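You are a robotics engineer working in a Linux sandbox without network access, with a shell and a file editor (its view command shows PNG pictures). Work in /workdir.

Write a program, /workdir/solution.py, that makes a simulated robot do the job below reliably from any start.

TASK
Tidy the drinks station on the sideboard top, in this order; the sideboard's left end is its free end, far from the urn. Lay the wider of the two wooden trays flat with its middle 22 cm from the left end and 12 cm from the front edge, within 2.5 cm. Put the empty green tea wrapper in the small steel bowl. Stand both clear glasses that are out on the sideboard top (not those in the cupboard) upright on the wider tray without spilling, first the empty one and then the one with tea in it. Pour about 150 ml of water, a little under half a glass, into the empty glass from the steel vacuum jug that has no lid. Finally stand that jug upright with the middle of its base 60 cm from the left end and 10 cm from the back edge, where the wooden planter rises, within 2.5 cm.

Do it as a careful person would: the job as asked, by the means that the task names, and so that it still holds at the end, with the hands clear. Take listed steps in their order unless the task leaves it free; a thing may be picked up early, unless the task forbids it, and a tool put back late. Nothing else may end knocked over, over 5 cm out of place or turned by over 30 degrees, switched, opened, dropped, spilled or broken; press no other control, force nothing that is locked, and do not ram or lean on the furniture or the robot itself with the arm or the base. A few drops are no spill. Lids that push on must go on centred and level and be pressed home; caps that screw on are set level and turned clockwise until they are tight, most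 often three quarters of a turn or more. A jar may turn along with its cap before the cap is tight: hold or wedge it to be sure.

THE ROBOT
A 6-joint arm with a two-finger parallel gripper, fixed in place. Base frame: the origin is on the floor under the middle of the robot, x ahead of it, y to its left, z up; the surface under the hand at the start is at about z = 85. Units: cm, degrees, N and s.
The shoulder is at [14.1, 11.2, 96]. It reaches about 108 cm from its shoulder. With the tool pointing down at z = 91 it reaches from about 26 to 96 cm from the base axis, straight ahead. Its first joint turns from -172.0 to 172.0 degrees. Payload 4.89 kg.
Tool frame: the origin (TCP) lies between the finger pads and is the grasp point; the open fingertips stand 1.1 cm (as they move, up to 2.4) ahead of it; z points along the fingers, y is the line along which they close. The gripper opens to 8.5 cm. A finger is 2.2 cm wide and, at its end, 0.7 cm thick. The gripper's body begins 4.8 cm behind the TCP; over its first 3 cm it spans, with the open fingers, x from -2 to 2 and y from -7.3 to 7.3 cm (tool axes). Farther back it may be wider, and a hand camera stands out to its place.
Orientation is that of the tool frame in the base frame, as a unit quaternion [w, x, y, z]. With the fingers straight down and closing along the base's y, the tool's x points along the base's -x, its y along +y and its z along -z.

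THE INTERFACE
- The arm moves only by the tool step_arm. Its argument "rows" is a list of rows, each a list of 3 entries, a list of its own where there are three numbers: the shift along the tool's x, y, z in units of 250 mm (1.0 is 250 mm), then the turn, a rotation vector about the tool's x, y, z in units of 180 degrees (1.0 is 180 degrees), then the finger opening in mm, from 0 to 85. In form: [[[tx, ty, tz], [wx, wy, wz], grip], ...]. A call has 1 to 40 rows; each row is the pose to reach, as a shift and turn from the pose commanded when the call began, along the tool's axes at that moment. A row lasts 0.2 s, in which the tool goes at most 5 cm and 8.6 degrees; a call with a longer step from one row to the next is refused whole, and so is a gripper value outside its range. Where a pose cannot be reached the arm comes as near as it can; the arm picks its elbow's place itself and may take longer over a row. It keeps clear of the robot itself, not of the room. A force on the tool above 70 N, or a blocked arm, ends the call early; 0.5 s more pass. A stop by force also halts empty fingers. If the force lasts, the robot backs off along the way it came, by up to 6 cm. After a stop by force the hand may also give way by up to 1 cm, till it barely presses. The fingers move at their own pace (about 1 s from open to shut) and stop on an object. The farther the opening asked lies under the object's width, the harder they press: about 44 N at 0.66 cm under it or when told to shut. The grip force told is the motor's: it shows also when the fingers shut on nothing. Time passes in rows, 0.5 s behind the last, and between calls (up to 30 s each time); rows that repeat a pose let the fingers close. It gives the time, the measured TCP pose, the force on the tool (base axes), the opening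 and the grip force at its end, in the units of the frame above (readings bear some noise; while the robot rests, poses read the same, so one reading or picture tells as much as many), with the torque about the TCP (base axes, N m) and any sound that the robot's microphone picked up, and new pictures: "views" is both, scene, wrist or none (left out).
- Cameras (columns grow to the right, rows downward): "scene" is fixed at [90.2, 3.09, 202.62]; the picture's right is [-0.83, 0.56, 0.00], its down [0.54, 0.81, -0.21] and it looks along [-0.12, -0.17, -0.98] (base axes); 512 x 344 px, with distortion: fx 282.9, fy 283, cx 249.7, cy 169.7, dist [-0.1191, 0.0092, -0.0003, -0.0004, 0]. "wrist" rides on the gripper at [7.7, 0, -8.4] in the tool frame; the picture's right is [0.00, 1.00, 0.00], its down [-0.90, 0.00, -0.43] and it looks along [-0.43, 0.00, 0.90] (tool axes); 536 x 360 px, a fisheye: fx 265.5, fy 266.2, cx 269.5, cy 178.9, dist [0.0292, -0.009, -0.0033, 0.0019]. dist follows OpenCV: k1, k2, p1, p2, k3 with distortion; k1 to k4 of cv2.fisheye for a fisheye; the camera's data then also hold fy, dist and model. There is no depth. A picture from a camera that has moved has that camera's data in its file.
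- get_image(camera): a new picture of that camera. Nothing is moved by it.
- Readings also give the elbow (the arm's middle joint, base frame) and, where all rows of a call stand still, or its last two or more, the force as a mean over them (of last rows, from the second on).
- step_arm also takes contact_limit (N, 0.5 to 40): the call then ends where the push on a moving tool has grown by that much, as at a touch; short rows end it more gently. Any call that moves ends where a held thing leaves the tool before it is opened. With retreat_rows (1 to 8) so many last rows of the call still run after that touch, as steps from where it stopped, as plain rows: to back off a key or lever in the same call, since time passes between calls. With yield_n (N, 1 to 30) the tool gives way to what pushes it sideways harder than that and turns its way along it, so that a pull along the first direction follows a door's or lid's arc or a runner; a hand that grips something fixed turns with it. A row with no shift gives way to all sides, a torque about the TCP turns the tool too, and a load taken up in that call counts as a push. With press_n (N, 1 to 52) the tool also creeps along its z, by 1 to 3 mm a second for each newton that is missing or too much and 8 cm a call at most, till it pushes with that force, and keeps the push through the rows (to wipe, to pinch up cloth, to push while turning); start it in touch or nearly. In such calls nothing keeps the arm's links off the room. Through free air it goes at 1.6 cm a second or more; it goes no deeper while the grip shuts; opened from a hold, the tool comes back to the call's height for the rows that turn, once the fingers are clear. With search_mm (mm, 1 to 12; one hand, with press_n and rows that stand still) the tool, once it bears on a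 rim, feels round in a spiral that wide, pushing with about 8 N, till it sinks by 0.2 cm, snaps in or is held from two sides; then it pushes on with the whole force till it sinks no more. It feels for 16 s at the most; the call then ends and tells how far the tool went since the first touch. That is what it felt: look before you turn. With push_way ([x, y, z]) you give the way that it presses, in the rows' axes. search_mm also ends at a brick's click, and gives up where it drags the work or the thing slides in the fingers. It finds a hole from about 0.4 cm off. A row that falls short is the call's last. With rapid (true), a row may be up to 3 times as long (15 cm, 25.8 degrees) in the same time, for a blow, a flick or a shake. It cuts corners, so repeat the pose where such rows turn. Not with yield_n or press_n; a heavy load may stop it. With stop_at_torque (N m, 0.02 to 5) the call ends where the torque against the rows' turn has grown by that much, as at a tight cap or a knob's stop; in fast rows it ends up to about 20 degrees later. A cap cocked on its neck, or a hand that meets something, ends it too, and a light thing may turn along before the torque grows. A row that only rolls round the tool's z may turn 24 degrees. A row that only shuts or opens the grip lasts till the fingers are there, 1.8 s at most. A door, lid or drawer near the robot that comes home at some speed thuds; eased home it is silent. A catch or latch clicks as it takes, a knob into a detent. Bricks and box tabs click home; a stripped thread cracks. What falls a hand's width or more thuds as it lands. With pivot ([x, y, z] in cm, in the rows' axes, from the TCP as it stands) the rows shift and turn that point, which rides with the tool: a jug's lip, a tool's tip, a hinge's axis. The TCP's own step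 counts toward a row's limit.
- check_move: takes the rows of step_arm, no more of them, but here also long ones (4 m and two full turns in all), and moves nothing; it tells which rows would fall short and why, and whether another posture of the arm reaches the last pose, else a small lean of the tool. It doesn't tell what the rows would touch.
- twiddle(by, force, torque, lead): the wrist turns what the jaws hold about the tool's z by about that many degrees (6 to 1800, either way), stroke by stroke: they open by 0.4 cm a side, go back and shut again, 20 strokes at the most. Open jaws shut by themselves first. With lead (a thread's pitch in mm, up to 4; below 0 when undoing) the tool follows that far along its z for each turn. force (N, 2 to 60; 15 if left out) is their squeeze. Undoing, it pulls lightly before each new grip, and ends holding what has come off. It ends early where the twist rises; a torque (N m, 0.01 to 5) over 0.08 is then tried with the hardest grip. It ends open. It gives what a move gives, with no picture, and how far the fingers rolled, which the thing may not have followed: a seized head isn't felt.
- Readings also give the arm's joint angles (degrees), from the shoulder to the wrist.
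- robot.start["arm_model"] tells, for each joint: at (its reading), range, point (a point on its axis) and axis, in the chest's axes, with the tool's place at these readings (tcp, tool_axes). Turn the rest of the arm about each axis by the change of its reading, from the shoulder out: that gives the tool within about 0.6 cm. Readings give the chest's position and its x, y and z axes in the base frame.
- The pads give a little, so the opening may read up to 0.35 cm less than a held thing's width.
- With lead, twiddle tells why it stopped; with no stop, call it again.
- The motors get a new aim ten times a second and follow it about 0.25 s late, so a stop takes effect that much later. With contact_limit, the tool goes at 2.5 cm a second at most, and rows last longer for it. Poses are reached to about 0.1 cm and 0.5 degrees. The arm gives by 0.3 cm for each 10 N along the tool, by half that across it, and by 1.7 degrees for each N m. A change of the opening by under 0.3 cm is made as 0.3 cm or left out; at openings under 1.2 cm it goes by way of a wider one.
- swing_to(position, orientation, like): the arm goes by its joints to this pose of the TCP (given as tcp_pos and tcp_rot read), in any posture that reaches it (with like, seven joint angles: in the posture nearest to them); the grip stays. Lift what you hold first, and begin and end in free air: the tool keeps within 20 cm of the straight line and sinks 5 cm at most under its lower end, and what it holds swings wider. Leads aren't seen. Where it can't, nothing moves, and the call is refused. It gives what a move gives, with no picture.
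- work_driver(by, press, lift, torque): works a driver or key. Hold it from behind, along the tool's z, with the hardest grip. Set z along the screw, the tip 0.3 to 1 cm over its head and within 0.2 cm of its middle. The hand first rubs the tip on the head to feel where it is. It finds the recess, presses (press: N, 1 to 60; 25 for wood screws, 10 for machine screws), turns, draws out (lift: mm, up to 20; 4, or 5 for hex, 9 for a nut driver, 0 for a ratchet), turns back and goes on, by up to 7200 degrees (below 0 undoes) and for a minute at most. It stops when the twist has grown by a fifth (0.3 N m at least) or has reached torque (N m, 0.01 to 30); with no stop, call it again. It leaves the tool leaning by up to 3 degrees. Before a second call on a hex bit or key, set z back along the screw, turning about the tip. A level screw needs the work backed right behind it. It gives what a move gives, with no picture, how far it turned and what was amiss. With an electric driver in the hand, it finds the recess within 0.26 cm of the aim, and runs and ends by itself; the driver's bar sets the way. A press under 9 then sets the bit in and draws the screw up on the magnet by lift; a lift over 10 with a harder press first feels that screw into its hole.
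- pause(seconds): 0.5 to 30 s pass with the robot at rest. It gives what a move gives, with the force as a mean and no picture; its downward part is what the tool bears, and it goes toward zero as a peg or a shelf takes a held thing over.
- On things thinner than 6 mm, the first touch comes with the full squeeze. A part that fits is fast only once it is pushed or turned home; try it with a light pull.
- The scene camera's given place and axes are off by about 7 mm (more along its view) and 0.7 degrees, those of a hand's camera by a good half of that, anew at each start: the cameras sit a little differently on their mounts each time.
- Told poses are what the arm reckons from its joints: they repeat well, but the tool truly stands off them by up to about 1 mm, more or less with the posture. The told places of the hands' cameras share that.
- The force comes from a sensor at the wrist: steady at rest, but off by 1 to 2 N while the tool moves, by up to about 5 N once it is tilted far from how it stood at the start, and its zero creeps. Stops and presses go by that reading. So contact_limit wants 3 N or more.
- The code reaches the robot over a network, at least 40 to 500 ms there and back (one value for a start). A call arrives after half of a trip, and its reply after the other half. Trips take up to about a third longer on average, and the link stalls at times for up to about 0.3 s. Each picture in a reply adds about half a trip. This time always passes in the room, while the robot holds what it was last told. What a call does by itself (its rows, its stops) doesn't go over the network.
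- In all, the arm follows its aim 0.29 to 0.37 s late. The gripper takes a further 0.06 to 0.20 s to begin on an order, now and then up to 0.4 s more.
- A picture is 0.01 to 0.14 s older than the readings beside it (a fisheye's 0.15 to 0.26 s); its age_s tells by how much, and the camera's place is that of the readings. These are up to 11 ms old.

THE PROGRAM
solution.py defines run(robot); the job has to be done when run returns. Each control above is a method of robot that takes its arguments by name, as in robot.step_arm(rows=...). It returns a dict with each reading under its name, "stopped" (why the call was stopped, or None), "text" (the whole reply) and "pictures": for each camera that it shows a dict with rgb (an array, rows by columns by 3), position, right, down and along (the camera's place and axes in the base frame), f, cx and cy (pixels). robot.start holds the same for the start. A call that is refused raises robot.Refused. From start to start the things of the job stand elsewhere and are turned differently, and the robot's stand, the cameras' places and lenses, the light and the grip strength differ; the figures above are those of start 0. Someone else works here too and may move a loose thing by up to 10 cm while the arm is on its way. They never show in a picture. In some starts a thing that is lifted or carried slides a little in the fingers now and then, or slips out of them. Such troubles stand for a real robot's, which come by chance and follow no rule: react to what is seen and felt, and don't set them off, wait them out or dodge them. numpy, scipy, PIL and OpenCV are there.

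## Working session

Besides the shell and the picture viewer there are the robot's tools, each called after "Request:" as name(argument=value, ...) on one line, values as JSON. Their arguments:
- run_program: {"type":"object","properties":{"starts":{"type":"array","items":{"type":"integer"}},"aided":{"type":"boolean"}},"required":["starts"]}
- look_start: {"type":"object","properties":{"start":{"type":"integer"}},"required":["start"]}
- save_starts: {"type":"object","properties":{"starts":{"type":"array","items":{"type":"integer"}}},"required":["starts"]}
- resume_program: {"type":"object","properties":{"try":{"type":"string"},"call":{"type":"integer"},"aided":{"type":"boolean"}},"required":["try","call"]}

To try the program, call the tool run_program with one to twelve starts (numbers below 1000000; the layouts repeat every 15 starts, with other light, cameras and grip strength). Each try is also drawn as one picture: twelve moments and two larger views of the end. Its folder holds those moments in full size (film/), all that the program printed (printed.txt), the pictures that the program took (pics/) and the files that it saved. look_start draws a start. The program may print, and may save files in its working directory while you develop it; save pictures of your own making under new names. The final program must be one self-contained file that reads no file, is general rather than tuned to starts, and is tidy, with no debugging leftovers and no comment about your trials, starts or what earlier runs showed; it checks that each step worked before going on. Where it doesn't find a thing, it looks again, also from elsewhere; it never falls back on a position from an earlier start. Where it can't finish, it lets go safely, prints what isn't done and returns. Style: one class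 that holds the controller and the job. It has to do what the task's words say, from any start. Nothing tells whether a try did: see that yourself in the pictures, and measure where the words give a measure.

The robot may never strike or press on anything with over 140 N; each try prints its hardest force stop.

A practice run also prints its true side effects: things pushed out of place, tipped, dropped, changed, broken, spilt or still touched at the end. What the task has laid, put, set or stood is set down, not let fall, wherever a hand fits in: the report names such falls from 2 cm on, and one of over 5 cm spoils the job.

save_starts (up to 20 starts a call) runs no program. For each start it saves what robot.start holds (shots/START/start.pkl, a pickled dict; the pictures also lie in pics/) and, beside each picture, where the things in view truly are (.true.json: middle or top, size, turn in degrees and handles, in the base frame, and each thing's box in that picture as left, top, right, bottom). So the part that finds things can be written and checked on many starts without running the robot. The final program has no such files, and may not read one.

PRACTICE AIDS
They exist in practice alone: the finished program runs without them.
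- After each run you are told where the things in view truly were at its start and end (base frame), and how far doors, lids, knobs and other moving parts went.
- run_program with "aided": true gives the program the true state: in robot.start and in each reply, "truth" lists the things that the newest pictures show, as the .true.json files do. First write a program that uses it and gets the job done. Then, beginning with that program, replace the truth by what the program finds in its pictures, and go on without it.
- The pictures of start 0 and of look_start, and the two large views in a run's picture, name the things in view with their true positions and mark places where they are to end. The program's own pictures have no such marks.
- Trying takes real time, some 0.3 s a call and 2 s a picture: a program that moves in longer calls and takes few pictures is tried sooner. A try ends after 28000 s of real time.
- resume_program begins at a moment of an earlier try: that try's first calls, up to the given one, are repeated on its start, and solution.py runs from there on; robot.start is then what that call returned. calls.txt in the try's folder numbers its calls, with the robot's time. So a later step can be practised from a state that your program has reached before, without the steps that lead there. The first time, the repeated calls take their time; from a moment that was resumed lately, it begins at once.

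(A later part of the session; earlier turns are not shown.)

```bash
cd /workdir && sed -n 420,800p dev/main.py
```

```text
        """A blend of the colours across a box on the top, as the median along the other axis."""
        views = [self.from_above(picture, box, 0.0, 4) for picture in pictures]
        values = np.ma.concatenate([np.ma.array(image @ blend, mask=~seen) for image, seen, _ in views], 1 - axis)
        return views[0][2][..., axis].mean(1 - axis), np.ma.median(values, 1 - axis).filled(np.nan)

    def see_edge(self, pictures, box, axis):
        """The outer side of the wooden frame round the runner: the front edge (axis 0) or the left end (1)."""
        places, wood = self.profile(pictures, box, axis, np.array([1, 0, -1]))
        if axis == 0:
            places, wood = places[::-1], wood[::-1]
        strips = np.lib.stride_tricks.sliding_window_view(wood, 30)
        contrast = strips[:, 12:21].mean(1) - np.maximum(strips[:, :8].mean(1), strips[:, 21:].mean(1))
        contrast = np.nan_to_num(contrast)
        if contrast.max() < 0.25:
            return None
        return np.interp(self.summit(contrast[None])[1] + 20.5, np.arange(len(places)), places)

    def see_tray(self, pictures, box, width):
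        """The middle and the heading of the tray of this width, or None."""
        scale, fields = 3, 0
        for picture in pictures:
            image, seen, cells = self.from_above(picture, np.add(box, [-16, 16, -16, 16]), TRAY_HEIGHT, scale)
            slope = np.array([ndimage.gaussian_filter(image[..., 0], 1.2, order) for order in ((1, 0), (0, 1))])
            fields = fields + np.array([*slope / np.sqrt((slope ** 2).sum(0) + 0.05 ** 2), np.ones(seen.shape)]) * seen
        inside = np.s_[16 * scale:-16 * scale, 16 * scale:-16 * scale]
        fields = fields[:2] / (fields[2] + 0.1)

        def fit(heading):
            points, outward = tray_outline(width, heading)
            return self.along_outline(fields, points * scale, -outward.T[:2])[inside]

        heading = max(range(-90, 90, 5), key=lambda h: fit(h).max())
        heading = max(range(heading - 3, heading + 4), key=lambda h: fit(h).max())
        score = fit(heading)
        if score.max() < 0.4:
            return None
        return np.r_[cells[inside][0, 0, :2] + self.summit(score) / scale, 0], heading

    def see_rims(self, pictures, box, radius, height, faintest, tint=0.0):
        """The middles of thin bright rings at a height, with their clearness, the clearest first."""
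        scale, fields = 6, 0
        for picture in pictures:
            image, seen, cells = self.from_above(picture, np.add(box, [-6, 6, -6, 6]), height, scale)
            grey = image.mean(2)
            bend = np.array([ndimage.gaussian_filter(grey, 1.0, order) for order in ((2, 0), (1, 1), (0, 2))])
            power = (bend ** 2).sum(0)
            clutter = cv2.GaussianBlur(power, (0, 0), scale)
            bend /= np.sqrt(power + 0.5 * clutter + faintest ** 2)
            a, b = (ndimage.gaussian_filter(image[..., 2] - image[..., 0], 1.2, order) for order in ((1, 0), (0, 1)))
            power = a * a + b * b
            bend -= tint * np.array([a * a - b * b, 2 * a * b, b * b - a * a]) / (power + cv2.GaussianBlur(power, (0, 0), scale) + 1e-4)
            fields = fields + np.array([*bend, np.ones(seen.shape)]) * seen
        u, v, _ = circle(180).T
        offsets = circle(180) * radius * scale
        score = self.along_outline(fields[:3], offsets, [-u * u, -2 * u * v, -v * v])
        score /= np.maximum(self.along_outline(fields[3:], offsets, [1.0]), 0.7) + 0.2
        score, cells = (whole[6 * scale:-6 * scale, 6 * scale:-6 * scale] for whole in (score, cells))
        rims = []
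        for _ in range(6):
            place = np.r_[cells[0, 0, :2] + self.summit(score) / scale, 0]
            rims.append((place, score.max()))
            score[apart(cells, place) < 3] = 0
        return rims

    def see_bowl(self, pictures, box):
        place, clearness = self.see_rims(pictures, box, BOWL_RIM, BOWL_HEIGHT, 0.05)[0]
        return place if clearness > 0.32 else None

    def see_glass(self, pictures, box, name):
        """The base of the tea glass or the empty glass, standing on the top or on the wide tray."""
        others = [self.places[other] for other in ('bowl', 'jug') if other in self.places]
        redness = [1, -1.5, 0.5]
        cast = np.median([np.median(picture['log'][::8, ::8] @ redness) for picture in pictures])
        rims = [(place + floor * Z, clearness) for floor in (0.0, TRAY_FLOOR)
                for place, clearness in self.see_rims(pictures, box, GLASS_RIM, GLASS_HEIGHT + floor, 0.008, 0.5)
                if self.on_tray(place) == (floor > 0)]
        for place, clearness in sorted(rims, key=lambda rim: -rim[1]):
            drink = self.colours(pictures, place + circle(30) * 2 + 3 * Z)
            if clearness < (0.48 if box == WHOLE_TOP else 0.36) or not len(drink):
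                continue
            is_tea = np.percentile(drink @ redness, 70) > cast + 0.27
            if is_tea == (name == 'tea glass') and all(apart(place, other) > 9 for other in others):
                return place
        return None

    def on_tray(self, place):
        if 'wide tray' not in self.places:
            return False
        local = (place - self.places['wide tray']) @ turn(Z, self.headings['wide tray'])
        return (np.abs(2 * local[:2] / [TRAY_LENGTH, WIDE_TRAY]) ** 3).sum() < 1

    def see_lime(self, pictures, box):
        """Which cells of a box, 16 to the square cm, are lime green; and the cells."""
        views = [self.from_above(picture, box, 1.2, 4) for picture in pictures]
        votes = sum(seen * ((image @ [-1, 1.5, -0.5] > 0.58) & (image @ [0, 1, -1] > 0.9)) for image, seen, _ in views)
        lime = ndimage.binary_closing(votes > 0.4 * sum(view[1] for view in views), iterations=3)
        return ndimage.binary_fill_holes(lime), views[0][2]

    def see_wrapper(self, pictures, box):
        """The middle of the largest lime green patch outside the bowl, and the heading for pinching it."""
        lime, cells = self.see_lime(pictures, box)
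        labels, count = ndimage.label(lime & (apart(cells, self.places.get('bowl', 99 * X)) > BOWL_RIM))
        areas = np.bincount(labels.ravel())[1:] / 16
        if not count or areas.max() < (2 if box == WHOLE_TOP else 1):
            return None
        patch = cells[labels == areas.argmax() + 1]
        _, (length, width), heading = cv2.minAreaRect(np.float32(patch[:, :2]))
        period = 180 if max(length, width) > 1.6 * min(length, width) else 90
        return patch.mean(0) * [1, 1, 0], (heading + 90 * (width > length) + period / 2) % period - period / 2

    def see(self, name, pictures, box):
        """Notes where the pictures show a thing within a box, and tells whether they do."""
        if name == 'bowl':
            found = self.see_bowl(pictures, box)
        elif name == 'wrapper':
            found = self.see_wrapper(pictures, box)
        elif 'tray' in name:
            found = self.see_tray(pictures, box, WIDE_TRAY if name == 'wide tray' else NARROW_TRAY)
        else:
            found = self.see_glass(pictures, box, name)
        if isinstance(found, tuple):
            self.places[name], self.headings[name] = found
        elif found is not None:
            self.places[name] = found
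        return found is not None

    def search(self, *names):
        """Looks over the whole top for these things, and again from elsewhere for those that it misses."""
        self.rise(22)
        for name in names:
            self.places.pop(name, None)
        for lookouts in LOOKOUTS:
            pictures = [self.look(*lookout) for lookout in lookouts]
            names = [name for name in names if not self.see(name, pictures, WHOLE_TOP)]
            if not names:
                return
        raise RuntimeError('not found: ' + ', '.join(names))

    def hover(self, name, pose_over):
        """Takes the hand to its pose over a thing, following the thing until a look confirms its place."""
        for _ in range(5):
            expected = self.places[name]
            self.move(*pose_over(), roughly=True)
            if not self.see(name, [self.picture()], around(expected, 12)):
                self.search(name)
                self.move(*pose_over(), roughly=True)
            if apart(self.places[name], expected) < 1.2:
                return self.places[name]
        raise RuntimeError(f'no clear view of the {name}')

    def find_sideboard(self):
        """Finds the front left corner roughly, calibrates the cameras there, then measures the edges."""
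        self.rise(30)
        self.fingers(85)
        pictures = [self.picture('scene')]
        for x, y in ((42, -15), (36, 15), (52, 25), (50, -30)):
            front = self.see_edge(pictures, (10, 65, -50, 15), 0)
            left = None if front is None else self.see_edge(pictures, (front + 4, front + 28, -5, 75), 1)
            if left is not None:
                break
            pictures = [self.look(x, y, 36, 0, -8), self.picture('scene')]
        else:
            raise RuntimeError('the front left corner is not in view')
        self.origin = np.array([front, left, TOP_HEIGHT])

        pictures = []
        for height in (27, 33, 23):
            pictures += [self.look(x, y, height + up, heading, lean) for x, y, up, heading, lean in (
                (10, -13, 0, 0, -5), (18, -14, -3, 70, 0), (20, -28, -6, -60, 5), (11, -45, 3, 0, -5))]
            self.move([12, -75, 30], hand())
            self.mounts = {camera: np.zeros(6) for camera in self.mounts}
            if self.calibrate(pictures + [self.picture('scene')], (-3, 40, -70, 3)):
                near, far = (self.see_edge(pictures, (-7, 10, y - 13, y + 13), 0) for y in (-18, -58))
                left = self.see_edge(pictures, (4, 22, -10, 7), 1)
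                if None not in (near, far, left):
                    slant = (near - far) / 40
                    self.origin = self.origin + [near + slant * (18 + left), left + slant * 13 - END_OVERHANG, 0]
                    self.axes = turn(Z, -np.degrees(np.arctan(slant)))
                    return
        raise RuntimeError('the edges cannot be measured')

    # ---------------------------------------------------------------- tray

    def lay_tray(self):
        self.search('wide tray', 'narrow tray', 'bowl', 'tea glass', 'empty glass', 'wrapper')
        self.slide_tray()

    def tray_hold(self, place, heading):
        """The hand's pose with the fingertips on the tray's floor: in its middle, or behind its glasses."""
        offset, ori = (6.3, hand(heading - 90, -20)) if self.tray_laden else (0.0, hand(heading, self.lean_to(place)[1]))
        tips = place + offset * toward(heading - 90) + (TRAY_FLOOR + 1.1 * abs(ori[2, 0])) * Z
        return tips - fingertip(self.grip) * ori[:, 2], ori

    def slide_tray(self):
        """Slides the wide tray to its place under the fingertips, its length along the front edge."""
        def over_tray():
            heading = self.tray_heading()
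            return self.places['wide tray'] - 6 * toward(heading) + 25 * Z, hand(heading)

        for attempt in range(10):
            self.fingers(85)
            place = self.hover('wide tray', over_tray)
            heading = self.tray_heading()
            if apart(place, TRAY_GOAL) < 1.0 and abs(heading - 90) < min(6 + 3 * attempt, 25):
                return
            if self.tray_laden:
                self.fingers(24)
            pos, ori = self.tray_hold(place, heading)
            self.move(pos - 16 * ori[:, 2], ori)
            self.move(pos - 3 * ori[:, 2])
            on_floor = self.feel(pos - 1.2 * Z) and abs(self.pos[2] - pos[2]) < 0.45
            self.see('wide tray', [self.picture(), self.picture('scene')], around(place, 11))
            if on_floor and apart(self.places['wide tray'], place) < 2.5:
                self.send([(self.pos, self.ori)] * 4, press_n=20)
                sunk = (self.pos[2] - pos[2]) * Z
                way = [self.tray_hold(point + sunk, h) for point, h in self.tray_way(place, heading)]
                self.follow(way, step=1.8, spin=3.5, press_n=20)
                self.places['wide tray'] = place + (self.pos - pos) * [1, 1, 0]
                self.headings['wide tray'] = heading + bearing(self.ori[:, 1]) - bearing(ori[:, 1])
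            self.move(self.pos - 14 * self.ori[:, 2])
        raise RuntimeError('the tray does not come to its place')

    def tray_heading(self):
        """The wide tray's heading, of its two the one that suits the wrist."""
        return (self.headings['wide tray'] + 60) % 180 - 60

    def tray_way(self, start, heading):
        """Of several curved ways for the tray, the straightest that keeps clear of the other things.
        The tray only turns under the fingertips while it slides, so a short way gets a loop to the back."""
        share = np.linspace(0, 1, 16)[1:]
        others = [place for name, place in self.places.items()
                  if name == 'bowl' or 'glass' in name and not self.on_tray(place)]
        far = min(1, apart(start, TRAY_GOAL) / 30)
        loop = (1 - far) * min(6, abs(90 - heading) / 4) * X
        ways = []
        for bow in (0, 4, -4, 8, 12):
            for timing in (1, 0.5, 2, 4):
                way = [(start + s * (TRAY_GOAL - start) + np.sin(np.pi * s) * (far * bow * Y + loop),
                        heading + (90 - heading) * s ** timing) for s in share]
                rim = np.vstack([point + tray_outline(WIDE_TRAY, h)[0] for point, h in way])
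                gap = min([4.0, -rim[:, 1].max()] + [apart(rim, other).min() - 5 for other in others])
                ways.append((gap - 0.05 * abs(bow) - 0.1 * abs(np.log(timing)), way))
        return max(ways, key=lambda scored: scored[0])[1]

    # ---------------------------------------------------------------- wrapper

    def put_wrapper_away(self):
        """Pinches the wrapper up, lays it in the bowl and looks whether it lies there."""
        self.fingers(85)
        before = self.lime_in_bowl()
        for _ in range(6):
            place = self.hover('wrapper', lambda: (self.places['wrapper'] + 3 * X + 16 * Z, hand()))
            self.move(place + 8 * Z, hand(self.headings['wrapper']))
            self.feel(place + 0.6 * Z, step=0.6)
            floor, ori = self.pos - (fingertip(85) - 0.05) * Z, self.ori
            # The fingertips skim the floor as they close, so the wrapper folds up between them.
            openings = np.repeat([76, 66, 56, 44, 30, PINCH], 2)
            self.send([(floor + fingertip(opening) * Z, ori) for opening in openings], openings)
            self.fingers(PINCH)
            self.holding = 'wrapper'
            self.move(self.pos + 9 * Z, step=2)
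            self.drop_in_bowl()
            if self.lime_in_bowl() > before + 2.5:
                del self.places['wrapper']
                return
            self.search('bowl', 'wrapper')
        raise RuntimeError('the wrapper does not stay in the bowl')

    def hover_over_bowl(self):
        return self.hover('bowl', lambda: (self.places['bowl'] + 5 * X + 15 * Z, hand()))

    def lime_in_bowl(self):
        """The square cm of lime green in the bowl, seen from two sides."""
        bowl, areas = self.hover_over_bowl(), []
        for aside, heading in ((0, 0), (-7, 30)):
            lime, cells = self.see_lime([self.look(bowl[0] + 5, bowl[1] + aside, 15, heading, 0)], around(bowl, 9))
            areas.append(np.sum(lime & (apart(cells, bowl) < BOWL_RIM)) / 16)
        self.note_lime(areas)  #DEV
        return np.mean(areas)

    def drop_in_bowl(self):
        """Lets the wrapper go low inside the bowl."""
        for _ in range(4):
            bowl = self.hover_over_bowl()
            self.move(bowl + 10 * Z)
            if not self.feel(bowl + 4.2 * Z, limit=5, step=0.6) or self.pos[2] < 5.5:
                break
            self.rise(14)
        self.fingers(50)
        self.holding = None
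        self.move(self.pos + 7 * Z, step=1.5)
        self.fingers(85)

    # ---------------------------------------------------------------- glasses

    def glass_hold(self, base, lean):
        """The hand's pose for a pinch on the right side of the rim of a glass standing there."""
        heading = self.lean_to(base)[0]
        ori = turn(Z, heading) @ turn(X, GLASS_WALL_LEAN) @ hand(0, lean)
        return base + toward(heading - 90) * (GLASS_RIM - 0.15) + (GLASS_HEIGHT - 1) * Z, ori

    def glass_spot(self, name):
        side = 1 if name == 'empty glass' else -1
        return self.places['wide tray'] + side * 6.8 * toward(self.tray_heading()) + TRAY_FLOOR * Z

    def glass_stands(self, name):
        """Looks from three sides whether a glass stands on its half of the tray."""
        x, y, _ = spot = self.glass_spot(name)
        self.rise(20)
        pictures = [self.look(x + dx, y + dy, 23, heading, 0) for dx, dy, heading in ((6, 0, 0), (8, -13, 20), (0, 7, -15))]
        self.see('wide tray', pictures, around(self.places['wide tray'], 12))
        return self.see(name, pictures, around(spot, 6)) and apart(self.places[name], self.glass_spot(name)) < 2

    def still_there(self, name, picture, doubted):
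        """Whether a glass is where it was last seen. One picture can miss a clear glass,
        so a place that was doubted before and has been found again is trusted."""
        place = self.places[name]
        seen = self.see_glass([picture], around(place, 3), name)
        return any(other is not None and apart(other, place) < 1.1 for other in (seen, doubted))

    def stand_glass(self, name):
        """Carries a glass by its rim, low over the top, to its half of the tray."""
        doubted = None
        for _ in range(7):
            self.search('bowl', *dict.fromkeys([name, 'tea glass']))
            place, spot = self.places[name], self.glass_spot(name)
            if apart(place, spot) > 2:
                lean = max(10, self.lean_to(place)[1])
                pos, ori = self.glass_hold(place, lean)
                self.fingers(42)
                self.move(pos - 15 * ori[:, 2], ori)
                self.move(pos - 6.5 * ori[:, 2], ori)
                if not self.still_there(name, self.picture(), doubted):
                    doubted = place
                    continue
                if not self.feel(pos, step=0.6) and 0.25 < self.fingers(0) < 1.2:
                    self.holding = name
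                    self.carry_glass(place, lean)
                self.release_glass()
                place = self.pos
            if apart(place, self.glass_spot(name)) < 10 and self.glass_stands(name):
                self.tray_laden = True
                return
        raise RuntimeError(f'the {name} does not come to stand on the tray')

    def carry_glass(self, place, lean):
        """Carries the held glass over its spot, and on from there if the tray turns out to lie elsewhere."""
        for _ in range(3):
            path = self.route(place, self.glass_spot(self.holding), 4.3, ignore=[self.holding])
            if self.follow([self.glass_hold(point, lean) for point in path], step=2.6, spin=4):
                return
            place = path[-1]
            self.see('wide tray', [self.picture(), self.picture('scene')], around(self.places['wide tray'], 12))
            if apart(place, self.glass_spot(self.holding)) < 1.2:
                return

    def check_glass(self, name):
        """Makes sure that a glass stands on the tray, and the tray at its place."""
        for _ in range(3):
            if not self.glass_stands(name):
                self.stand_glass(name)
            if apart(self.places['wide tray'], TRAY_GOAL) < 1.7:
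                return
            self.slide_tray()
        raise RuntimeError('the tray does not stay at its place')

    def release_glass(self):
        if self.holding and self.state['grip_width'] > 0.25:
            self.feel(self.pos * [1, 1, 0] + (GLASS_HEIGHT - 2) * Z, limit=3.5, step=0.2)
        self.fingers(30)
        self.holding = None
        self.move(self.pos - 8 * self.ori[:, 2], step=2)

    # ---------------------------------------------------------------- jug

    def fit_jug(self, pictures, base, ori, pivot, spread):
        """Fits the jug's contours to the pictures' edges, from a guess that may be off by about `spread`
        (shifts along, and turns about, the jug's axes at a pivot). Gives base, axes and how well they match."""
        offsets = np.linspace(-3, 3, 151)
        spread, moved = np.array(spread, float), np.zeros(6)
        for width in (1.0, 0.3):
```

```bash
cd /workdir && sed -n 800,1180p dev/main.py
```

```text
        for width in (1.0, 0.3):
            edges, rates = [], []
            for picture in pictures:
                points, outward, black = jug_outline((self.eye(picture)[0] - base) @ ori)
                uv, seen = self.pixels(picture, base + (points[:, None] + offsets[:, None] * outward[:, None]) @ ori.T)
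                keep = seen[:, 60:91].all(1)
                if not keep.any():
                    continue
                blur = max(1.5, len(offsets) / np.median(np.linalg.norm(uv[:, -1] - uv[:, 0], axis=1)))
                colours = cv2.remap(picture['log'], uv, None, cv2.INTER_LINEAR, borderMode=cv2.BORDER_REPLICATE)
                slope = ndimage.gaussian_filter1d(colours, blur, axis=1, order=1) * blur
                tint = slope - slope.mean(2, keepdims=True)
                steel = np.hypot(0.5 * slope.mean(2), 1.5 * np.linalg.norm(tint, axis=2))
                edges.append((np.arcsinh(np.where(black[:, None], slope.mean(2), steel) / 0.08) * seen)[keep])
                rates.append(np.hstack([outward, np.radians(np.cross(points - pivot, outward))])[keep])
            if not edges:
                return base, ori, 0.0
            edges, rates = np.vstack(edges), np.vstack(rates)
            best, scatter = np.zeros(6), np.diag((width * spread) ** 2)
            for blur in (5, 4, 3, 2, 1, 1, 0.5):
                trials = best + self.random.standard_normal((4000, 6)) @ np.linalg.cholesky(scatter).T
                columns = np.clip(np.rint(75 + 25 * trials @ rates.T).astype(int), 0, 150)
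                softened = ndimage.gaussian_filter1d(ndimage.maximum_filter1d(edges, int(blur * width) + 1), blur * width / 2)
                match = softened[np.arange(len(edges)), columns].sum(1)
                top = trials[np.argsort(match - 1.5 * (((moved + trials) / spread) ** 2).sum(1))[-60:]]
                best, scatter = top.mean(0), 2 * np.cov(top.T) + np.diag((0.005 * spread) ** 2)
            turned = ori @ turn(best[3:], 1)
            base, ori, moved = base + ori @ (pivot + best[:3]) - turned @ pivot, turned, moved + best
        return base, ori, match.max() / len(edges)

    def see_jug(self, pictures, place, *headings):
        """Notes the standing jug's place and spout heading, refined from guesses, if the pictures bear one out."""
        fits = [self.fit_jug(pictures, place, turn(Z, heading), np.zeros(3), (1.0, 1.0, 0.01, 0.01, 0.01, 8))
                for heading in headings]
        expected = toward(self.headings.get('jug', 0))  # decides between fits that are about as good
        base, ori, match = max(fits, key=lambda fit: fit[2] + 0.05 * fit[1][:, 0] @ expected)
        if match < 0.8:
            return False
        self.places['jug'], self.headings['jug'] = base * [1, 1, 0], bearing(ori[:, 0])
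        return True

    def see_mouths(self, picture):
        """How much each place on the top looks like that of an open jug: a grey or dark mouth in a black collar."""
        cells = grid((6, 73, -112, 0), 0.0, 1)
        image = ndimage.gaussian_filter(picture['log'], (0.6, 0.6, 0))

        def sample(offsets):
            uv, seen = self.pixels(picture, cells[:, :, None] + offsets)
            colours = cv2.remap(image, uv.reshape(len(uv), -1, 2), None, cv2.INTER_LINEAR).reshape(*seen.shape, 3)
            return colours.max(-1), np.ptp(colours, axis=-1), seen

        ring = circle(24)
        sight = self.eye(picture)[0] - cells - JUG_HEIGHT * Z
        facing = (sight @ ring.T > 0.03 * sight[..., 2:])[..., None]
        edge = np.where(facing, ring * jug_radius(JUG_COLLAR) + JUG_COLLAR * Z, ring * JUG_RADII[-1] + JUG_HEIGHT * Z)
        inner, outer = (sample(edge + side * ring)[0] for side in (-0.6, 0.6))
        light, colour, seen = sample(np.vstack([radius * ring for radius in (1.2, 2.5, 3.5)]) + JUG_HEIGHT * Z)
        usual = np.median(light[seen])
        grey = np.clip((0.55 - colour) / 0.2, 0, 1) * np.clip((usual + 0.35 - light) / 0.2, 0, 1)
        mouth = np.maximum(grey, np.clip((usual - 0.5 - light) / 0.2, 0, 1)) * seen
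        collar = np.clip(2 * (usual - inner), 0, 1) * np.tanh((outer - inner) / 0.3)
        return mouth.mean(-1) * collar.mean(-1) * (apart(cells, self.pos) > 14), cells

    def handle_guesses(self, pictures, place):
        """The spout headings with which the handle of a jug standing there would lie on the darkest streaks,
        and the one that it was left with."""
        headings = np.arange(-180, 180, 3)
        light = np.array([self.colours(pictures, place + JUG_HANDLE @ turn(Z, h).T).mean() for h in headings])
        dips = np.flatnonzero(light == ndimage.minimum_filter1d(light, 15, mode='wrap'))
        return [*headings[dips[light[dips].argsort()[:4]]], self.headings.get('jug', 0)]

    def find_jug(self):
        """Finds the jug without a lid by its mouth from above, then takes its measure from the side."""
        self.fingers(85)
        belief = 1.0
        for lookout in JUG_LOOKOUTS:
            self.rise(25)
            above = self.look(*lookout)
            score, cells = self.see_mouths(above)
            if score.max() < 0.3:
                continue
            place = np.r_[cells[0, 0, :2] + self.summit(score * belief), 0]
            belief = belief * np.where(apart(cells, place) < 5, 0.5, 1)
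            pictures = [above] + [self.look(min(place[0] - back, 45), place[1] - aside, 35, heading, lean)
                                  for back, aside, heading, lean in ((29, 2, 5, 35), (25, 17, 35, 38))]
            for _ in range(2):
                if not self.see_jug(pictures, place, *self.handle_guesses(pictures, place)):
                    break
                place = self.places['jug']
            else:
                if np.max(score * (apart(cells, place) < 2)) > 0.35:
                    return
        raise RuntimeError('the jug without a lid is not found')

    @staticmethod
    def jug_hold(base, ori):
        """The hand's pose on the jug's handle, one finger inside the loop, coming from the side and above."""
        tool = ori @ turn(Y, -6) @ hand(90, 50)
        return base + ori @ JUG_GRASP - 0.4 * tool[:, 2], tool

    def weigh(self, seconds):
        """The mean upward force on the tool over a rest."""
        self.state = self.robot.pause(seconds=seconds)
        return self.state['mean force'][2]

    def take_jug(self):
        """Takes the jug by its handle, lifts it a little and weighs it."""
        for _ in range(5):
            self.find_jug()
            self.fingers(36)
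            for back in (17, 9):
                expected = self.places['jug']
                pos, ori = self.jug_hold(expected, turn(Z, self.headings['jug']))
                if back > 10:
                    self.move(pos - back * ori[:, 2] + 6 * Z, ori)
                if (self.feel(pos - back * ori[:, 2], limit=5, step=0.6)
                        or not self.see_jug([self.picture(), self.picture('scene')], expected, self.headings['jug'])
                        or apart(self.places['jug'], expected) > 1.2):
                    break
            else:
                base, upright = self.places['jug'], turn(Z, self.headings['jug'])
                pos, ori = self.jug_hold(base, upright)
                self.move(pos - 8 * ori[:, 2], ori)
                if not self.feel(pos, limit=6, step=0.6):
                    self.unloaded = self.weigh(0.5)
                    if 0.9 < self.fingers(0) < 2.6:
                        self.holding = 'jug'
                        self.jug_in_hand = (base - self.pos) @ self.ori, self.ori.T @ upright
                        self.follow([(self.pos + 4.5 * Z, self.ori)], step=0.8)
                        self.jug_weight = self.unloaded - self.weigh(0.5)
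                        if self.jug_weight > 4 and self.track_jug():
                            return
            self.release_jug()
        raise RuntimeError('the jug cannot be taken by its handle')

    def jug_pose(self, pos=None, ori=None):
        """The held jug's base and axes, with the hand where it is or at another pose."""
        pos, ori = (self.pos, self.ori) if pos is None else (pos, ori)
        return pos + ori @ self.jug_in_hand[0], ori @ self.jug_in_hand[1]

    def track_jug(self):
        """Measures how the jug hangs in the fingers now, and tells whether it is still there."""
        if self.state['grip_width'] < 0.6:
            return False
        pictures = [self.picture(), self.picture('scene')]
        base, ori = self.jug_pose()
        guesses = [ori @ turn(Y, sag) for sag in (0, -7, 7)]
        fits = [self.fit_jug(pictures, base + (ori - guess) @ JUG_GRASP, guess, JUG_GRASP, (0.15, 0.3, 0.4, 2.5, 3.5, 4))
                for guess in guesses]
        base, ori, match = max(fits, key=lambda fit: fit[2])
        if match > 0.7:
            self.jug_in_hand = (base - self.pos) @ self.ori, self.ori.T @ ori
        return True

    def bears_jug(self):
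        return self.holding == 'jug' and self.weigh(0.5) < self.unloaded - 3

    def hold_heading(self):
        """The heading of the spout that goes with the hand's."""
        return bearing(self.ori[:, 2]) - 90

    def carry_hold(self, base, heading, level=False):
        """The hand's pose that has the jug's base there: as the jug hangs, or leaned back to bring it upright."""
        ori = self.jug_hold(base, turn(Z, heading))[1]
        axis = ori @ self.jug_in_hand[1][:, 2]
        if level:
            ori = turn(np.cross(axis, Z), np.degrees(1)) @ ori
        else:
            base = base + JUG_RADII[0] * np.hypot(*axis[:2]) * Z
        return base - ori @ self.jug_in_hand[0], ori

    def bring_jug(self, goal, heading):
        """Carries the jug low to a place. If its weight leaves the hand on the way, it is taken anew."""
        for _ in range(5):
            if not self.holding:
                self.take_jug()
            path = self.route(self.jug_pose()[0], goal, 7.0, ignore=['jug']) + 0.7 * Z
            headings = np.interp(np.linspace(-0.1, 1.2, len(path)), [0, 1], [self.hold_heading(), heading])
            poses = [self.carry_hold(*pose) for pose in zip(path, headings)]
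            if not self.follow(poses, step=1.0, spin=3, contact_limit=6) and self.bears_jug() and self.track_jug():
                return
            self.release_jug()
        raise RuntimeError('the jug does not stay in the fingers')

    def release_jug(self):
        """Lowers the jug until the top bears it, opens the fingers and draws them out of the handle."""
        if self.bears_jug():
            base = self.jug_pose()[0]
            self.follow([self.carry_hold(base, self.hold_heading(), level=True)], step=1, spin=3, contact_limit=6)
            self.feel(self.pos - (base[2] + 1.5) * Z, limit=4, step=0.15)
        for _ in range(10):
            if not self.bears_jug():
                break
            self.send([(self.pos - 0.2 * Z, self.ori)])
        if self.holding:
            self.places['jug'], self.headings['jug'] = self.jug_pose()[0] * [1, 1, 0], self.hold_heading()
        self.fingers(36)
        self.holding = None
        self.move(self.pos - 12 * self.ori[:, 2], step=1.5)
        self.rise(34)
        self.move([min(self.pos[0], 42), min(self.pos[1], -12), 34])

    def stand_jug(self):
        """Stands the jug at its place before the planter and checks it there."""
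        goal = np.array([self.find_back_edge() - JUG_FROM_BACK, -JUG_FROM_LEFT, 0])
        for _ in range(4):
            self.bring_jug(goal + [-3, 10, 0], -90)
            for offset in ([-3, 10, 3.2], [0, 0, 2.2], [0, 0, 1.4]):
                pose = self.carry_hold(goal + offset, -90, level=True)
                if self.follow([pose], step=1.0, spin=3, contact_limit=6) or not self.track_jug():
                    break
            self.release_jug()
            self.find_jug()
            if apart(self.places['jug'], goal) < 1.6:
                return
        raise RuntimeError('the jug does not come to stand at its place')

    def find_back_edge(self):
        """Measures the top's depth: the planter's redder wood begins at the back edge."""
        self.rise(27)
        pictures = []
        for y in (-42, -55, -48):
            pictures.append(self.look(45, y, 27, 0, 22))
            depths, redness = self.profile(pictures, (58, 88, -62, -24), 0, np.array([1, -1, 0]))
            rise = np.nan_to_num(np.convolve(redness, np.repeat([1, -1], 6) / 6, 'valid'))
            if rise.max() > 0.06:
                return np.interp(self.summit(rise[None])[1] + 5.5, np.arange(len(depths)), depths)
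        raise RuntimeError('the back edge is not in view')

    # ---------------------------------------------------------------- pouring

    def pour_water(self):
        """Pours what is missing by weight and looks at the level, until the glass holds enough."""
        self.check_glass('empty glass')
        water, doubted = 0.0, None
        for _ in range(6):
            self.bring_jug(JUG_STOP, POUR_HEADING)
            way = self.tipping_way()
            if not self.follow(way, step=1.0, spin=3, contact_limit=7) and self.track_jug():
                if self.still_there('empty glass', self.picture('scene'), doubted):
                    self.dose(POUR_ML - water)
                    self.tip_jug(50)
                else:
                    doubted = self.places['empty glass']
            nearest = np.argmin([np.linalg.norm(pos - self.pos) for pos, _ in way])
            self.follow(way[nearest::-1], step=2.4, spin=4)
            self.track_jug()
            self.bring_jug(JUG_REST, -40)
            self.release_jug()
            self.check_glass('empty glass')
            water = self.see_water()
            if water > POUR_ML - POUR_SLACK:
                print(f'The glass holds about {water:.0f} ml of water.')
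                return
        raise RuntimeError('the glass does not get its water')

    def pour_hold(self, lip, tilt):
        """The hand's pose that has the jug's lip over a point, as low as the tray and the glasses allow."""
        ori = self.jug_hold(lip, turn(Z, POUR_HEADING) @ turn(Y, tilt))[1]
        base, axes = self.jug_pose(np.zeros(3), ori)
        pos = (lip - base - axes @ JUG_LIP) * [1, 1, 0]
        levels = np.linspace(0, JUG_HEIGHT, 31)
        rings = [circle(24) * jug_radius(level) + level * Z for level in levels]
        skin = pos + base + np.vstack(rings + [JUG_LIP]) @ axes.T
        ground = np.full(len(skin), TRAY_HEIGHT)
        for name in ('empty glass', 'tea glass'):
            ground[apart(skin, self.places[name]) < GLASS_RIM + 1.2] = GLASS_HEIGHT + TRAY_FLOOR
        return pos + ((ground - skin[:, 2]).max() + 1.5) * Z, ori

    def tipping_way(self):
        """The hand's poses that tip the jug over its stop, and then swing its lip toward the glass."""
        base, ori = self.jug_pose()
        lip, ahead = base + ori @ JUG_LIP, toward(POUR_HEADING)
        lips = [lip, lip + 9 * ahead, self.places['empty glass'] - 8 * ahead]
        tilts = [0, 20, 45]
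        return [self.pour_hold(np.array([np.interp(tilt, tilts, column) for column in np.transpose(lips)]), tilt)
                for tilt in np.linspace(0, 45, 10)]

    def tip_jug(self, tilt):
        """Tilts the jug with its lip a little short of the glass's middle, and tells whether it got there."""
        lip = self.places['empty glass'] - 2 * toward(POUR_HEADING)
        change = Rotation.from_matrix(self.pour_hold(lip, tilt)[1] @ self.ori.T).as_rotvec(degrees=True)
        ahead = change @ toward(POUR_HEADING + 90)
        tilts = np.linspace(tilt - ahead, tilt, int(abs(ahead) / 8) + 2)[1:]
        return not self.follow([self.pour_hold(lip, between) for between in tilts], step=2.4, spin=4)

    def gauge(self):
        """The time, and the held jug's lightness in ml: by the force, and by the torque at the wrist sensor."""
        force = self.weigh(1.0)
        lever = WRIST_SENSOR * self.axes @ self.ori[:, 2]
        torque = (self.state['ft_torque'] + np.cross(lever, self.state['ft_force'])) @ self.axes @ toward(POUR_HEADING)
        return self.state['time'], ML_PER_NEWTON * force, ML_PER_NEWTON_METRE * torque

    def dose(self, amount):
        """Tips the jug step by step and counts the weight that it loses, until that many ml have run out.

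        The force is fine within a rest, but its zero jumps with every move. So the flow during a move is
        taken from the rates before and after it, and a Kalman step corrects that by the coarser torque."""
        tilt = max(60, 102 - 2 * self.jug_weight)  # well short of where the water reaches the lip
        if not (self.tip_jug(60) and self.track_jug()):
            return
        zeros = []  # what the torque would read with nothing poured
        poured, doubt, rate, moved = 0.0, 0.0, 0.0, None
        while tilt < 120 and self.tip_jug(tilt):
            readings, tracked = [self.gauge()], False
            while True:
                readings.append(self.gauge())
                times, forces, torques = np.array(readings).T
                loss = forces - forces[0]
                first, now = (max(0, np.polyfit(times[part], loss[part], 1)[0]) for part in (np.s_[:3], np.s_[-3:]))
                unseen = (times[0] - (moved or times[0])) * (0.43 * rate + 0.75 * first)
                zero = np.mean(torques - loss) - poured - unseen
                if not zeros or abs(zero - np.mean(zeros[-6:])) > 50:  # the jug has shifted in the fingers
                    zeros = [zero]
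                variance = doubt + (5 + 0.4 * unseen) ** 2
                gain = variance / (variance + 12 ** 2)
                total = poured + unseen + gain * max(-25, zero - np.mean(zeros[-6:])) + loss[-1]
                self.note(tilt, total, now)  #DEV
                if total + 1.6 * now > amount and (poured or loss[-1] > 4):
                    self.tip_jug(tilt - 10)
                    return
                if now < 5:
                    if tracked:
                        break
                    if not self.track_jug():
                        return
                    tracked = True
            moved = times[-1]
            if loss[-1] > 7 or total > 25:
                poured, doubt, rate = total, variance * (1 - gain), now
            else:
                poured, doubt, rate = 0.0, 0.0, 0.0
                zeros.append(torques.mean())
            tilt += np.clip((amount - poured) / 80, 0.5 if poured else 0.8, 1.5)

    def see_water(self):
        """The ml in the glass that was empty, by where the pale surface's far edge lies against the wood."""
        base = self.places['empty glass']
        self.rise(28)
        self.fingers(85)
        self.move([base[0] + 5, base[1] + 10, 28], hand())
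        picture = self.look(base[0] + 5, base[1] + 19, 22, -90, 25)
        self.move([base[0] + 5, base[1] + 10, 28], hand())
        far = circle(60)[circle(60)[:, 1] < -0.5]
        levels = np.arange(0.5, 7.5, 0.1)
        arcs = [base + far * np.interp(level, GLASS_LEVELS, GLASS_RADII) + level * Z for level in levels]
        pale = [np.exp(self.colours([picture], arc).mean(0) @ [-1, 0, 1]) for arc in arcs]
        edge = -ndimage.gaussian_filter1d(pale, 1.5, order=1)
        self.note_edge(edge)  #DEV
        if edge.max() < 0.025:
            return 0.0
        return np.interp(levels[0] + 0.1 * self.summit(edge[None])[1], GLASS_LEVELS, GLASS_ML)

    # ---------------------------------------------------------------- ending

    def check_station(self):
        """Looks whether all still holds, and puts right what it can."""
        for name in ('empty glass', 'tea glass'):
            self.check_glass(name)
        water = self.see_water()
        if abs(water - POUR_ML) > 1.5 * POUR_SLACK:
            raise RuntimeError(f'the glass holds about {water:.0f} ml of water, not {POUR_ML:.0f}')

    def let_go(self):
        """Sets down whatever is still held and takes the hand away."""
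        if self.holding in ('empty glass', 'tea glass'):
            self.release_glass()
        elif self.holding == 'jug':
            self.release_jug()
        self.rise(30)
        self.fingers(85)


def run(robot):
    DrinksStation(robot).run()
```

```bash
cd /workdir && cat dev/exp3.py; echo -----; cat dev/hook.py; echo -----; cat dev/build.py; echo ----; cat dev/sum.py
```

```text
class Dev3(Dev):
    def pour_water(self):
        global TRAY_GOAL, JUG_LOOKOUTS
        goal=TRAY_GOAL; k=int(np.asarray(self.robot.start['pictures']['scene']['rgb']).sum())%4
        if k<2:
            TRAY_GOAL=goal+[[6,-3,0],[2,-6,0]][k]; print(self.tt(),'DETOUR',TRAY_GOAL); self.check_glass('empty glass'); TRAY_GOAL=goal
            print(self.tt(),'DETOUR back')
        self.wrist_find()
        super().pour_water()
    def wrist_find(self):
        global JUG_LOOKOUTS
        J=JUG_LOOKOUTS; JUG_LOOKOUTS=J[2:4]; print(self.tt(),'WRISTFIND',len(self.shots))
        try: self.find_jug()
        except RuntimeError as e: print('WRISTFIND failed',e)
        JUG_LOOKOUTS=J
    def check_station(self):
        self.wrist_find(); super().check_station()
def run(robot):
    d=Dev3(robot)
    try: d.run()
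    except Exception: print(traceback.format_exc())
    print('end',d.tt())
    pickle.dump(d.shots,open('shots.pkl','wb'))
-----


import pickle, traceback, time
np.set_printoptions(precision=2, suppress=True, linewidth=170)
class Dev(DrinksStation):
    shots=[]; step=''
    def tt(self): return '%6.1f'%self.state['time']
    def picture(self,camera='wrist'):
        r=self.robot.get_image(camera=camera); p=dict(r['pictures'][camera],camera=camera,grip=self.grip)
        self.truth=r.get('truth') or []
        self.shots.append(dict(pic=dict(p),truth=self.truth,origin=self.origin,axes=self.axes,mounts=self.mounts,pos=self.pos,ori=self.ori,t=self.state['time'],holding=self.holding,held=self.jug_in_hand))
        p['log']=np.log(np.asarray(p['rgb'],np.float32)+10); p['n']=len(self.shots)-1
        return p
    def true(self,name):
        n={'wide tray':'wide wooden tray','bowl':'steel bowl','wrapper':'empty tea wrapper','jug':'open vacuum jug'}.get(name,'glass' if 'glass' in name else name)
        return [(self.axes.T@(np.array(t['centre'])-self.origin),t) for s in self.shots[-6:] for t in s['truth'] if t['name']==n]
    def see(self,name,pictures,box):
        ok=super().see(name,pictures,box); T=self.true(name); e=''
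        if ok and T:
            c,t=min(T,key=lambda c:apart(c[0],self.places[name])); e='err %.2f'%apart(c,self.places[name])+(' TILT %s'%t['tilt'] if t.get('tilt') else '')
        print(self.tt(),'see',name,pictures[0]['n'],len(pictures),self.places[name][:2] if ok else 'MISSED',round(self.headings.get(name,0)),e)
        return ok
    def send(self,poses,grips=None,**o):
        s=super().send(poses,grips,**o)
        if s: print(self.tt(),'   stop',self.pos,'w',self.state['grip_width'],'F',self.state['ft_force'],s[:55])
        return s
    def calibrate(self,*a):
        ok=super().calibrate(*a); print('calib',ok,self.mounts); return ok
    def find_sideboard(self):
        super().find_sideboard(); T=[t for t in self.robot.start.get('truth',[]) if t['name']=='sideboard top']
        print('origin',self.origin,'slant %.2f'%np.degrees(self.axes[1,0]),self.origin[:2]-np.array(T[0]['top'][:2])-[-37.4,98.5] if T else '')
    def fingers(self,o):
        w=super().fingers(o)
        if o==0: print(self.tt(),'shut',w,self.state['grip_force'])
        return w
    ms=[]
    def fit_jug(self,pics,*a):
        r=super().fit_jug(pics,*a); self.ms.append(r[2]); return r
    def report(self,tag,b,o,m):
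        T=self.true('jug'); e=''
        if T:
            c,tr=T[-1]; e='errC %s true tilt %s low %.1f'%(b+o@[-2.23,0,14.9]-c,tr['tilt'],c[2]-8.73*np.sin(np.radians(tr['tilt']))-14.9*np.cos(np.radians(tr['tilt'])))
        print(self.tt(),tag,len(self.shots)-1,b,'hd %.0f tilt %.1f m %.2f w %.2f'%(np.degrees(np.arctan2(-o[0,1],o[1,1])),np.degrees(np.arccos(min(1,o[2,2]))),m,self.state['grip_width']),e)
    def take_jug(self):
        super().take_jug(); print(self.tt(),'WEIGHT %.2f'%self.jug_weight,self.state['grip_width'])
    def find_back_edge(self):
        d=super().find_back_edge(); print('depth %.2f'%d); return d
    def note(self,tilt,total,now):
        b,o=self.jug_pose(); print(self.tt(),'POUR hand %.1f jug %.1f total %.1f rate %.1f'%(tilt,np.degrees(np.arccos(min(1,o[2,2]))),total,now),'lip',b+o@JUG_LIP-self.places['empty glass']*[1,1,0])
    def weigh(self,s):
        r=super().weigh(s); st=self.state
        with open('weigh.txt','a') as f: builtins.print(st['time']-s/2,s,r,self.hand_tilt(),*st['ft_torque'],*st['ft_force'],*self.ori[:,2],st['grip_width'],file=f)
        if 'ound' in st['text'] or 'hear' in st['text']: print('TEXT',st['text'])
        return r
    def hand_tilt(self):
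        tipped = turn(Z, -POUR_HEADING) @ self.ori @ self.jug_hold(np.zeros(3), np.eye(3))[1].T
        return np.degrees(np.arctan2(tipped[0, 2], tipped[2, 2]))
    def see_water(self):
        w=super().see_water(); print(self.tt(),'HEFT %.0f'%w); return w
    def track_jug(self):
        self.quiet=True; r=super().track_jug(); self.quiet=False
        if r: self.report('TRACK',*self.jug_pose(),max(self.ms[-3:]))
        else: print(self.tt(),'TRACK LOST')
        return r
    def see_jug(self,p,place,*h):
        self.quiet=True; r=super().see_jug(p,place,*h); self.quiet=False
        if r: self.report('SEEJUG',self.places['jug'],turn(Z,self.headings['jug']),max(self.ms[-len(h):]))
        else: print(self.tt(),'SEEJUG MISSED',max(self.ms[-len(h):]))
        return r
    def note_lime(self,a): print(self.tt(),'LIME',np.array(a),len(self.shots)-1)
    def note_edge(self,e): print(self.tt(),'EDGE %.3f'%e.max(),len(self.shots)-1)
    def still_there(self,name,p,doubted):
        r=super().still_there(name,p,doubted)
        if not r: print(self.tt(),'NOT THERE',name,p['n'])
        return r
import builtins
def print(*a):
    with open('log.txt','a') as f: builtins.print(*a,file=f)
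    if a and str(a[0]).startswith(('Stopped','The ','Trace')): builtins.print(*a)
def run(robot):
    d=Dev(robot)
    try: d.run()
    except Exception: print(traceback.format_exc())
    print('end',d.tt())
    pickle.dump(d.shots,open('shots.pkl','wb'))
-----
import os,sys
def source(dev=False):
    s=open('/workdir/dev/main.py').read()
    return s if dev else ''.join(l for l in s.splitlines(True) if '#DEV' not in l)
if __name__=='__main__':
    s=source(len(sys.argv)>1)
    for h in sys.argv[1:]: s+=open(f'/workdir/dev/{h}.py').read()
    open('/workdir/solution.py','w').write(s); compile(s,'solution.py','exec')
----
"""short digest of dev logs"""
import sys,glob,re,numpy as np
for run in sys.argv[1:]:
  for f in sorted(glob.glob(f'/workdir/runs/{run}*/log.txt')):
    L=open(f).read().splitlines(); print('==',f.split('/')[-2],L[-1])
    pour=[]; last=''; low=[]; tray=0
    for l in L:
        m=re.search(r'POUR hand (\S+) jug (\S+) total (\S+) rate (\S+)',l)
        if m: last='%s/%.0f:%.0f+%.0f/s'%(m[1],float(m[2]),float(m[3]),float(m[4])); continue
        if 'HEFT' in l: pour.append(last+' => '+l.split()[-1]); last=''; continue
        if 'WEIGHT' in l: pour.append('W'+l.split()[2]); continue
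        if 'EDGE' in l or 'LIME' in l: continue
        if l.startswith('The glass holds'): continue
        if ('TRACK' in l or 'SEEJUG' in l) and ' m ' in l:
            m=re.search(r'errC \[(.*?)\]',l); mm=float(re.search(r' m (\S+)',l)[1]); t=float(re.search(r'tilt (\S+)',l)[1])
            e=np.abs(np.array(m[1].split(),float)).max() if m else 0
            if m and 'TRACK' in l and t<30: low.append(l.split()[-1])
            if e>1.0 or mm<0.9: print(l[:140])
            continue
        if re.search(r'see.*err 0\.[0-6]',l) and 'TILT' not in l or 'narrow' in l and 'MISSED' not in l: continue
        if ' see ' in l and 'err' not in l and 'MISSED' not in l: continue
        if l.startswith(('calib True','depth 74','depth 73','origin','end','The drinks')): continue
        if 'stop [' in l and 'the force on the tool changed' in l and not re.search(r' w [12]\.',l): continue
        if 'left the tool' in l and ' w 8.' in l: continue
        if re.search(r'shut (0\.[4-7]|1\.[3-6])',l): continue
        print(l[:105])
    print('  ',' | '.join(pour),'low',' '.join(low))
```

```bash
cd /workdir && cat dev/exp2.py; cat dev/ed.py; ls runs | tail -30; grep -h -A14 "DETOUR" runs/027_start51/log.txt | head -60
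```

```text
def run(robot):
    d=Dev(robot); k=int(np.asarray(robot.start['pictures']['scene']['rgb']).sum())
    def pinch(opening,cross):
        d.fingers(85)
        place = d.hover('wrapper', lambda: (d.places['wrapper'] + 3 * X + 16 * Z, hand()))
        h=d.headings['wrapper']
        if cross: h=(h+180)%180-90
        d.move(place + 8 * Z, hand(h))
        d.feel(place + 0.6 * Z, step=0.6)
        floor, ori = d.pos - (fingertip(85) - 0.05) * Z, d.ori
        openings = np.repeat([76, 66, 56, 44, 30, opening], 2)
        d.send([(floor + fingertip(o) * Z, ori) for o in openings], openings)
        d.fingers(opening); d.holding='wrapper'
        return d.pos,d.ori,h
    def held():
        p=d.picture(); im=p['log'][200:340,230:310]
        return int(((im @ [-1, 1.5, -0.5] > 0.5) & (im @ [0, 1, -1] > 0.8)).sum()),p['n']
    def release():
        d.fingers(50); d.holding=None; d.move(d.pos+7*Z,step=1.5); d.fingers(85)
    try:
        d.find_sideboard(); d.search('bowl','wrapper')
        for n in range(4):
            pinch(3.0,False); release()
            opening=[4.0,5.5][(k+n)%2]
            pos,ori,h=pinch(opening,True); w,g=d.state['grip_width'],d.state['grip_force']
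            d.move(d.pos+9*Z,step=2); d.move(d.pos+[5,30,4],hand()); r=held(); d.move(pos+9*Z,hand())
            print(d.tt(),'TRIAL',n,opening,'h %.0f'%h,w,g,'held',r); d.move(pos+0.8*Z,step=1.5); release()
            d.search('wrapper')
    except Exception: print(traceback.format_exc())
    print('end',d.tt()); pickle.dump(d.shots,open('shots.pkl','wb'))
class Ed:
    def __init__(s,f='/workdir/dev/main.py'): s.f=f; s.s=open(f).read()
    def rep(s,a,b):
        assert s.s.count(a)==1,(s.s.count(a),a); s.s=s.s.replace(a,b)
    def between(s,a,b,new):
        assert s.s.count(a)==1,(s.s.count(a),a); i=s.s.index(a); j=s.s.index(b,i+1); s.s=s.s[:i]+new+s.s[j:]
    def save(s): compile(s.s,'x','exec'); open(s.f,'w').write(s.s)
025_start6
025_start7
026_start21
026_start31
026_start33
026_start40
026_start41
026_start42
026_start43
026_start44
026_start45
026_start46
026_start47
026_start49
027_start40
027_start48
027_start50
027_start51
027_start52
027_start53
027_start54
027_start55
027_start56
027_start57
028_start15
028_start28
028_start30
028_start39
028_start46
028_start50
 231.9 DETOUR [ 14. -28.   0.]
 238.3 see wide tray 48 3 [ 12.33 -21.8 ] 86 err 0.24
 238.3 see empty glass 48 3 [ 12.83 -14.87] 0 err 0.24
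 245.4 see wide tray 51 1 [ 12.28 -21.87] 87 err 0.17
 256.2    stop [ 19.84 -22.23   3.93] w 2.44 F [-0.7, -0.6, 0.3] stopped in row 8: the force on the tool changed by as m
 256.2 see wide tray 52 2 [ 11.99 -21.8 ] 85 err 0.15
 265.1 see wide tray 54 1 [ 12.29 -21.84] 88 err 0.19
 275.6    stop [ 19.88 -22.12   3.97] w 2.44 F [-0.6, -0.7, 0.7] stopped in row 8: the force on the tool changed by as m
 275.6 see wide tray 55 2 [ 12.09 -21.8 ] 86 err 0.08
 284.2 see wide tray 57 1 [ 12.3  -21.79] 88 err 0.22
 294.8    stop [ 19.83 -22.04   3.95] w 2.37 F [-0.8, -0.5, 0.5] stopped in row 8: the force on the tool changed by as m
 294.8 see wide tray 58 2 [ 12.02 -21.82] 85 err 0.11
 303.3 see wide tray 60 1 [ 12.32 -21.85] 88 err 0.22
 313.9    stop [ 19.8  -22.11   3.95] w 2.39 F [-1.2, -0.4, 0.6] stopped in row 8: the force on the tool changed by as m
 313.9 see wide tray 61 2 [ 12.   -21.83] 86 err 0.12
```

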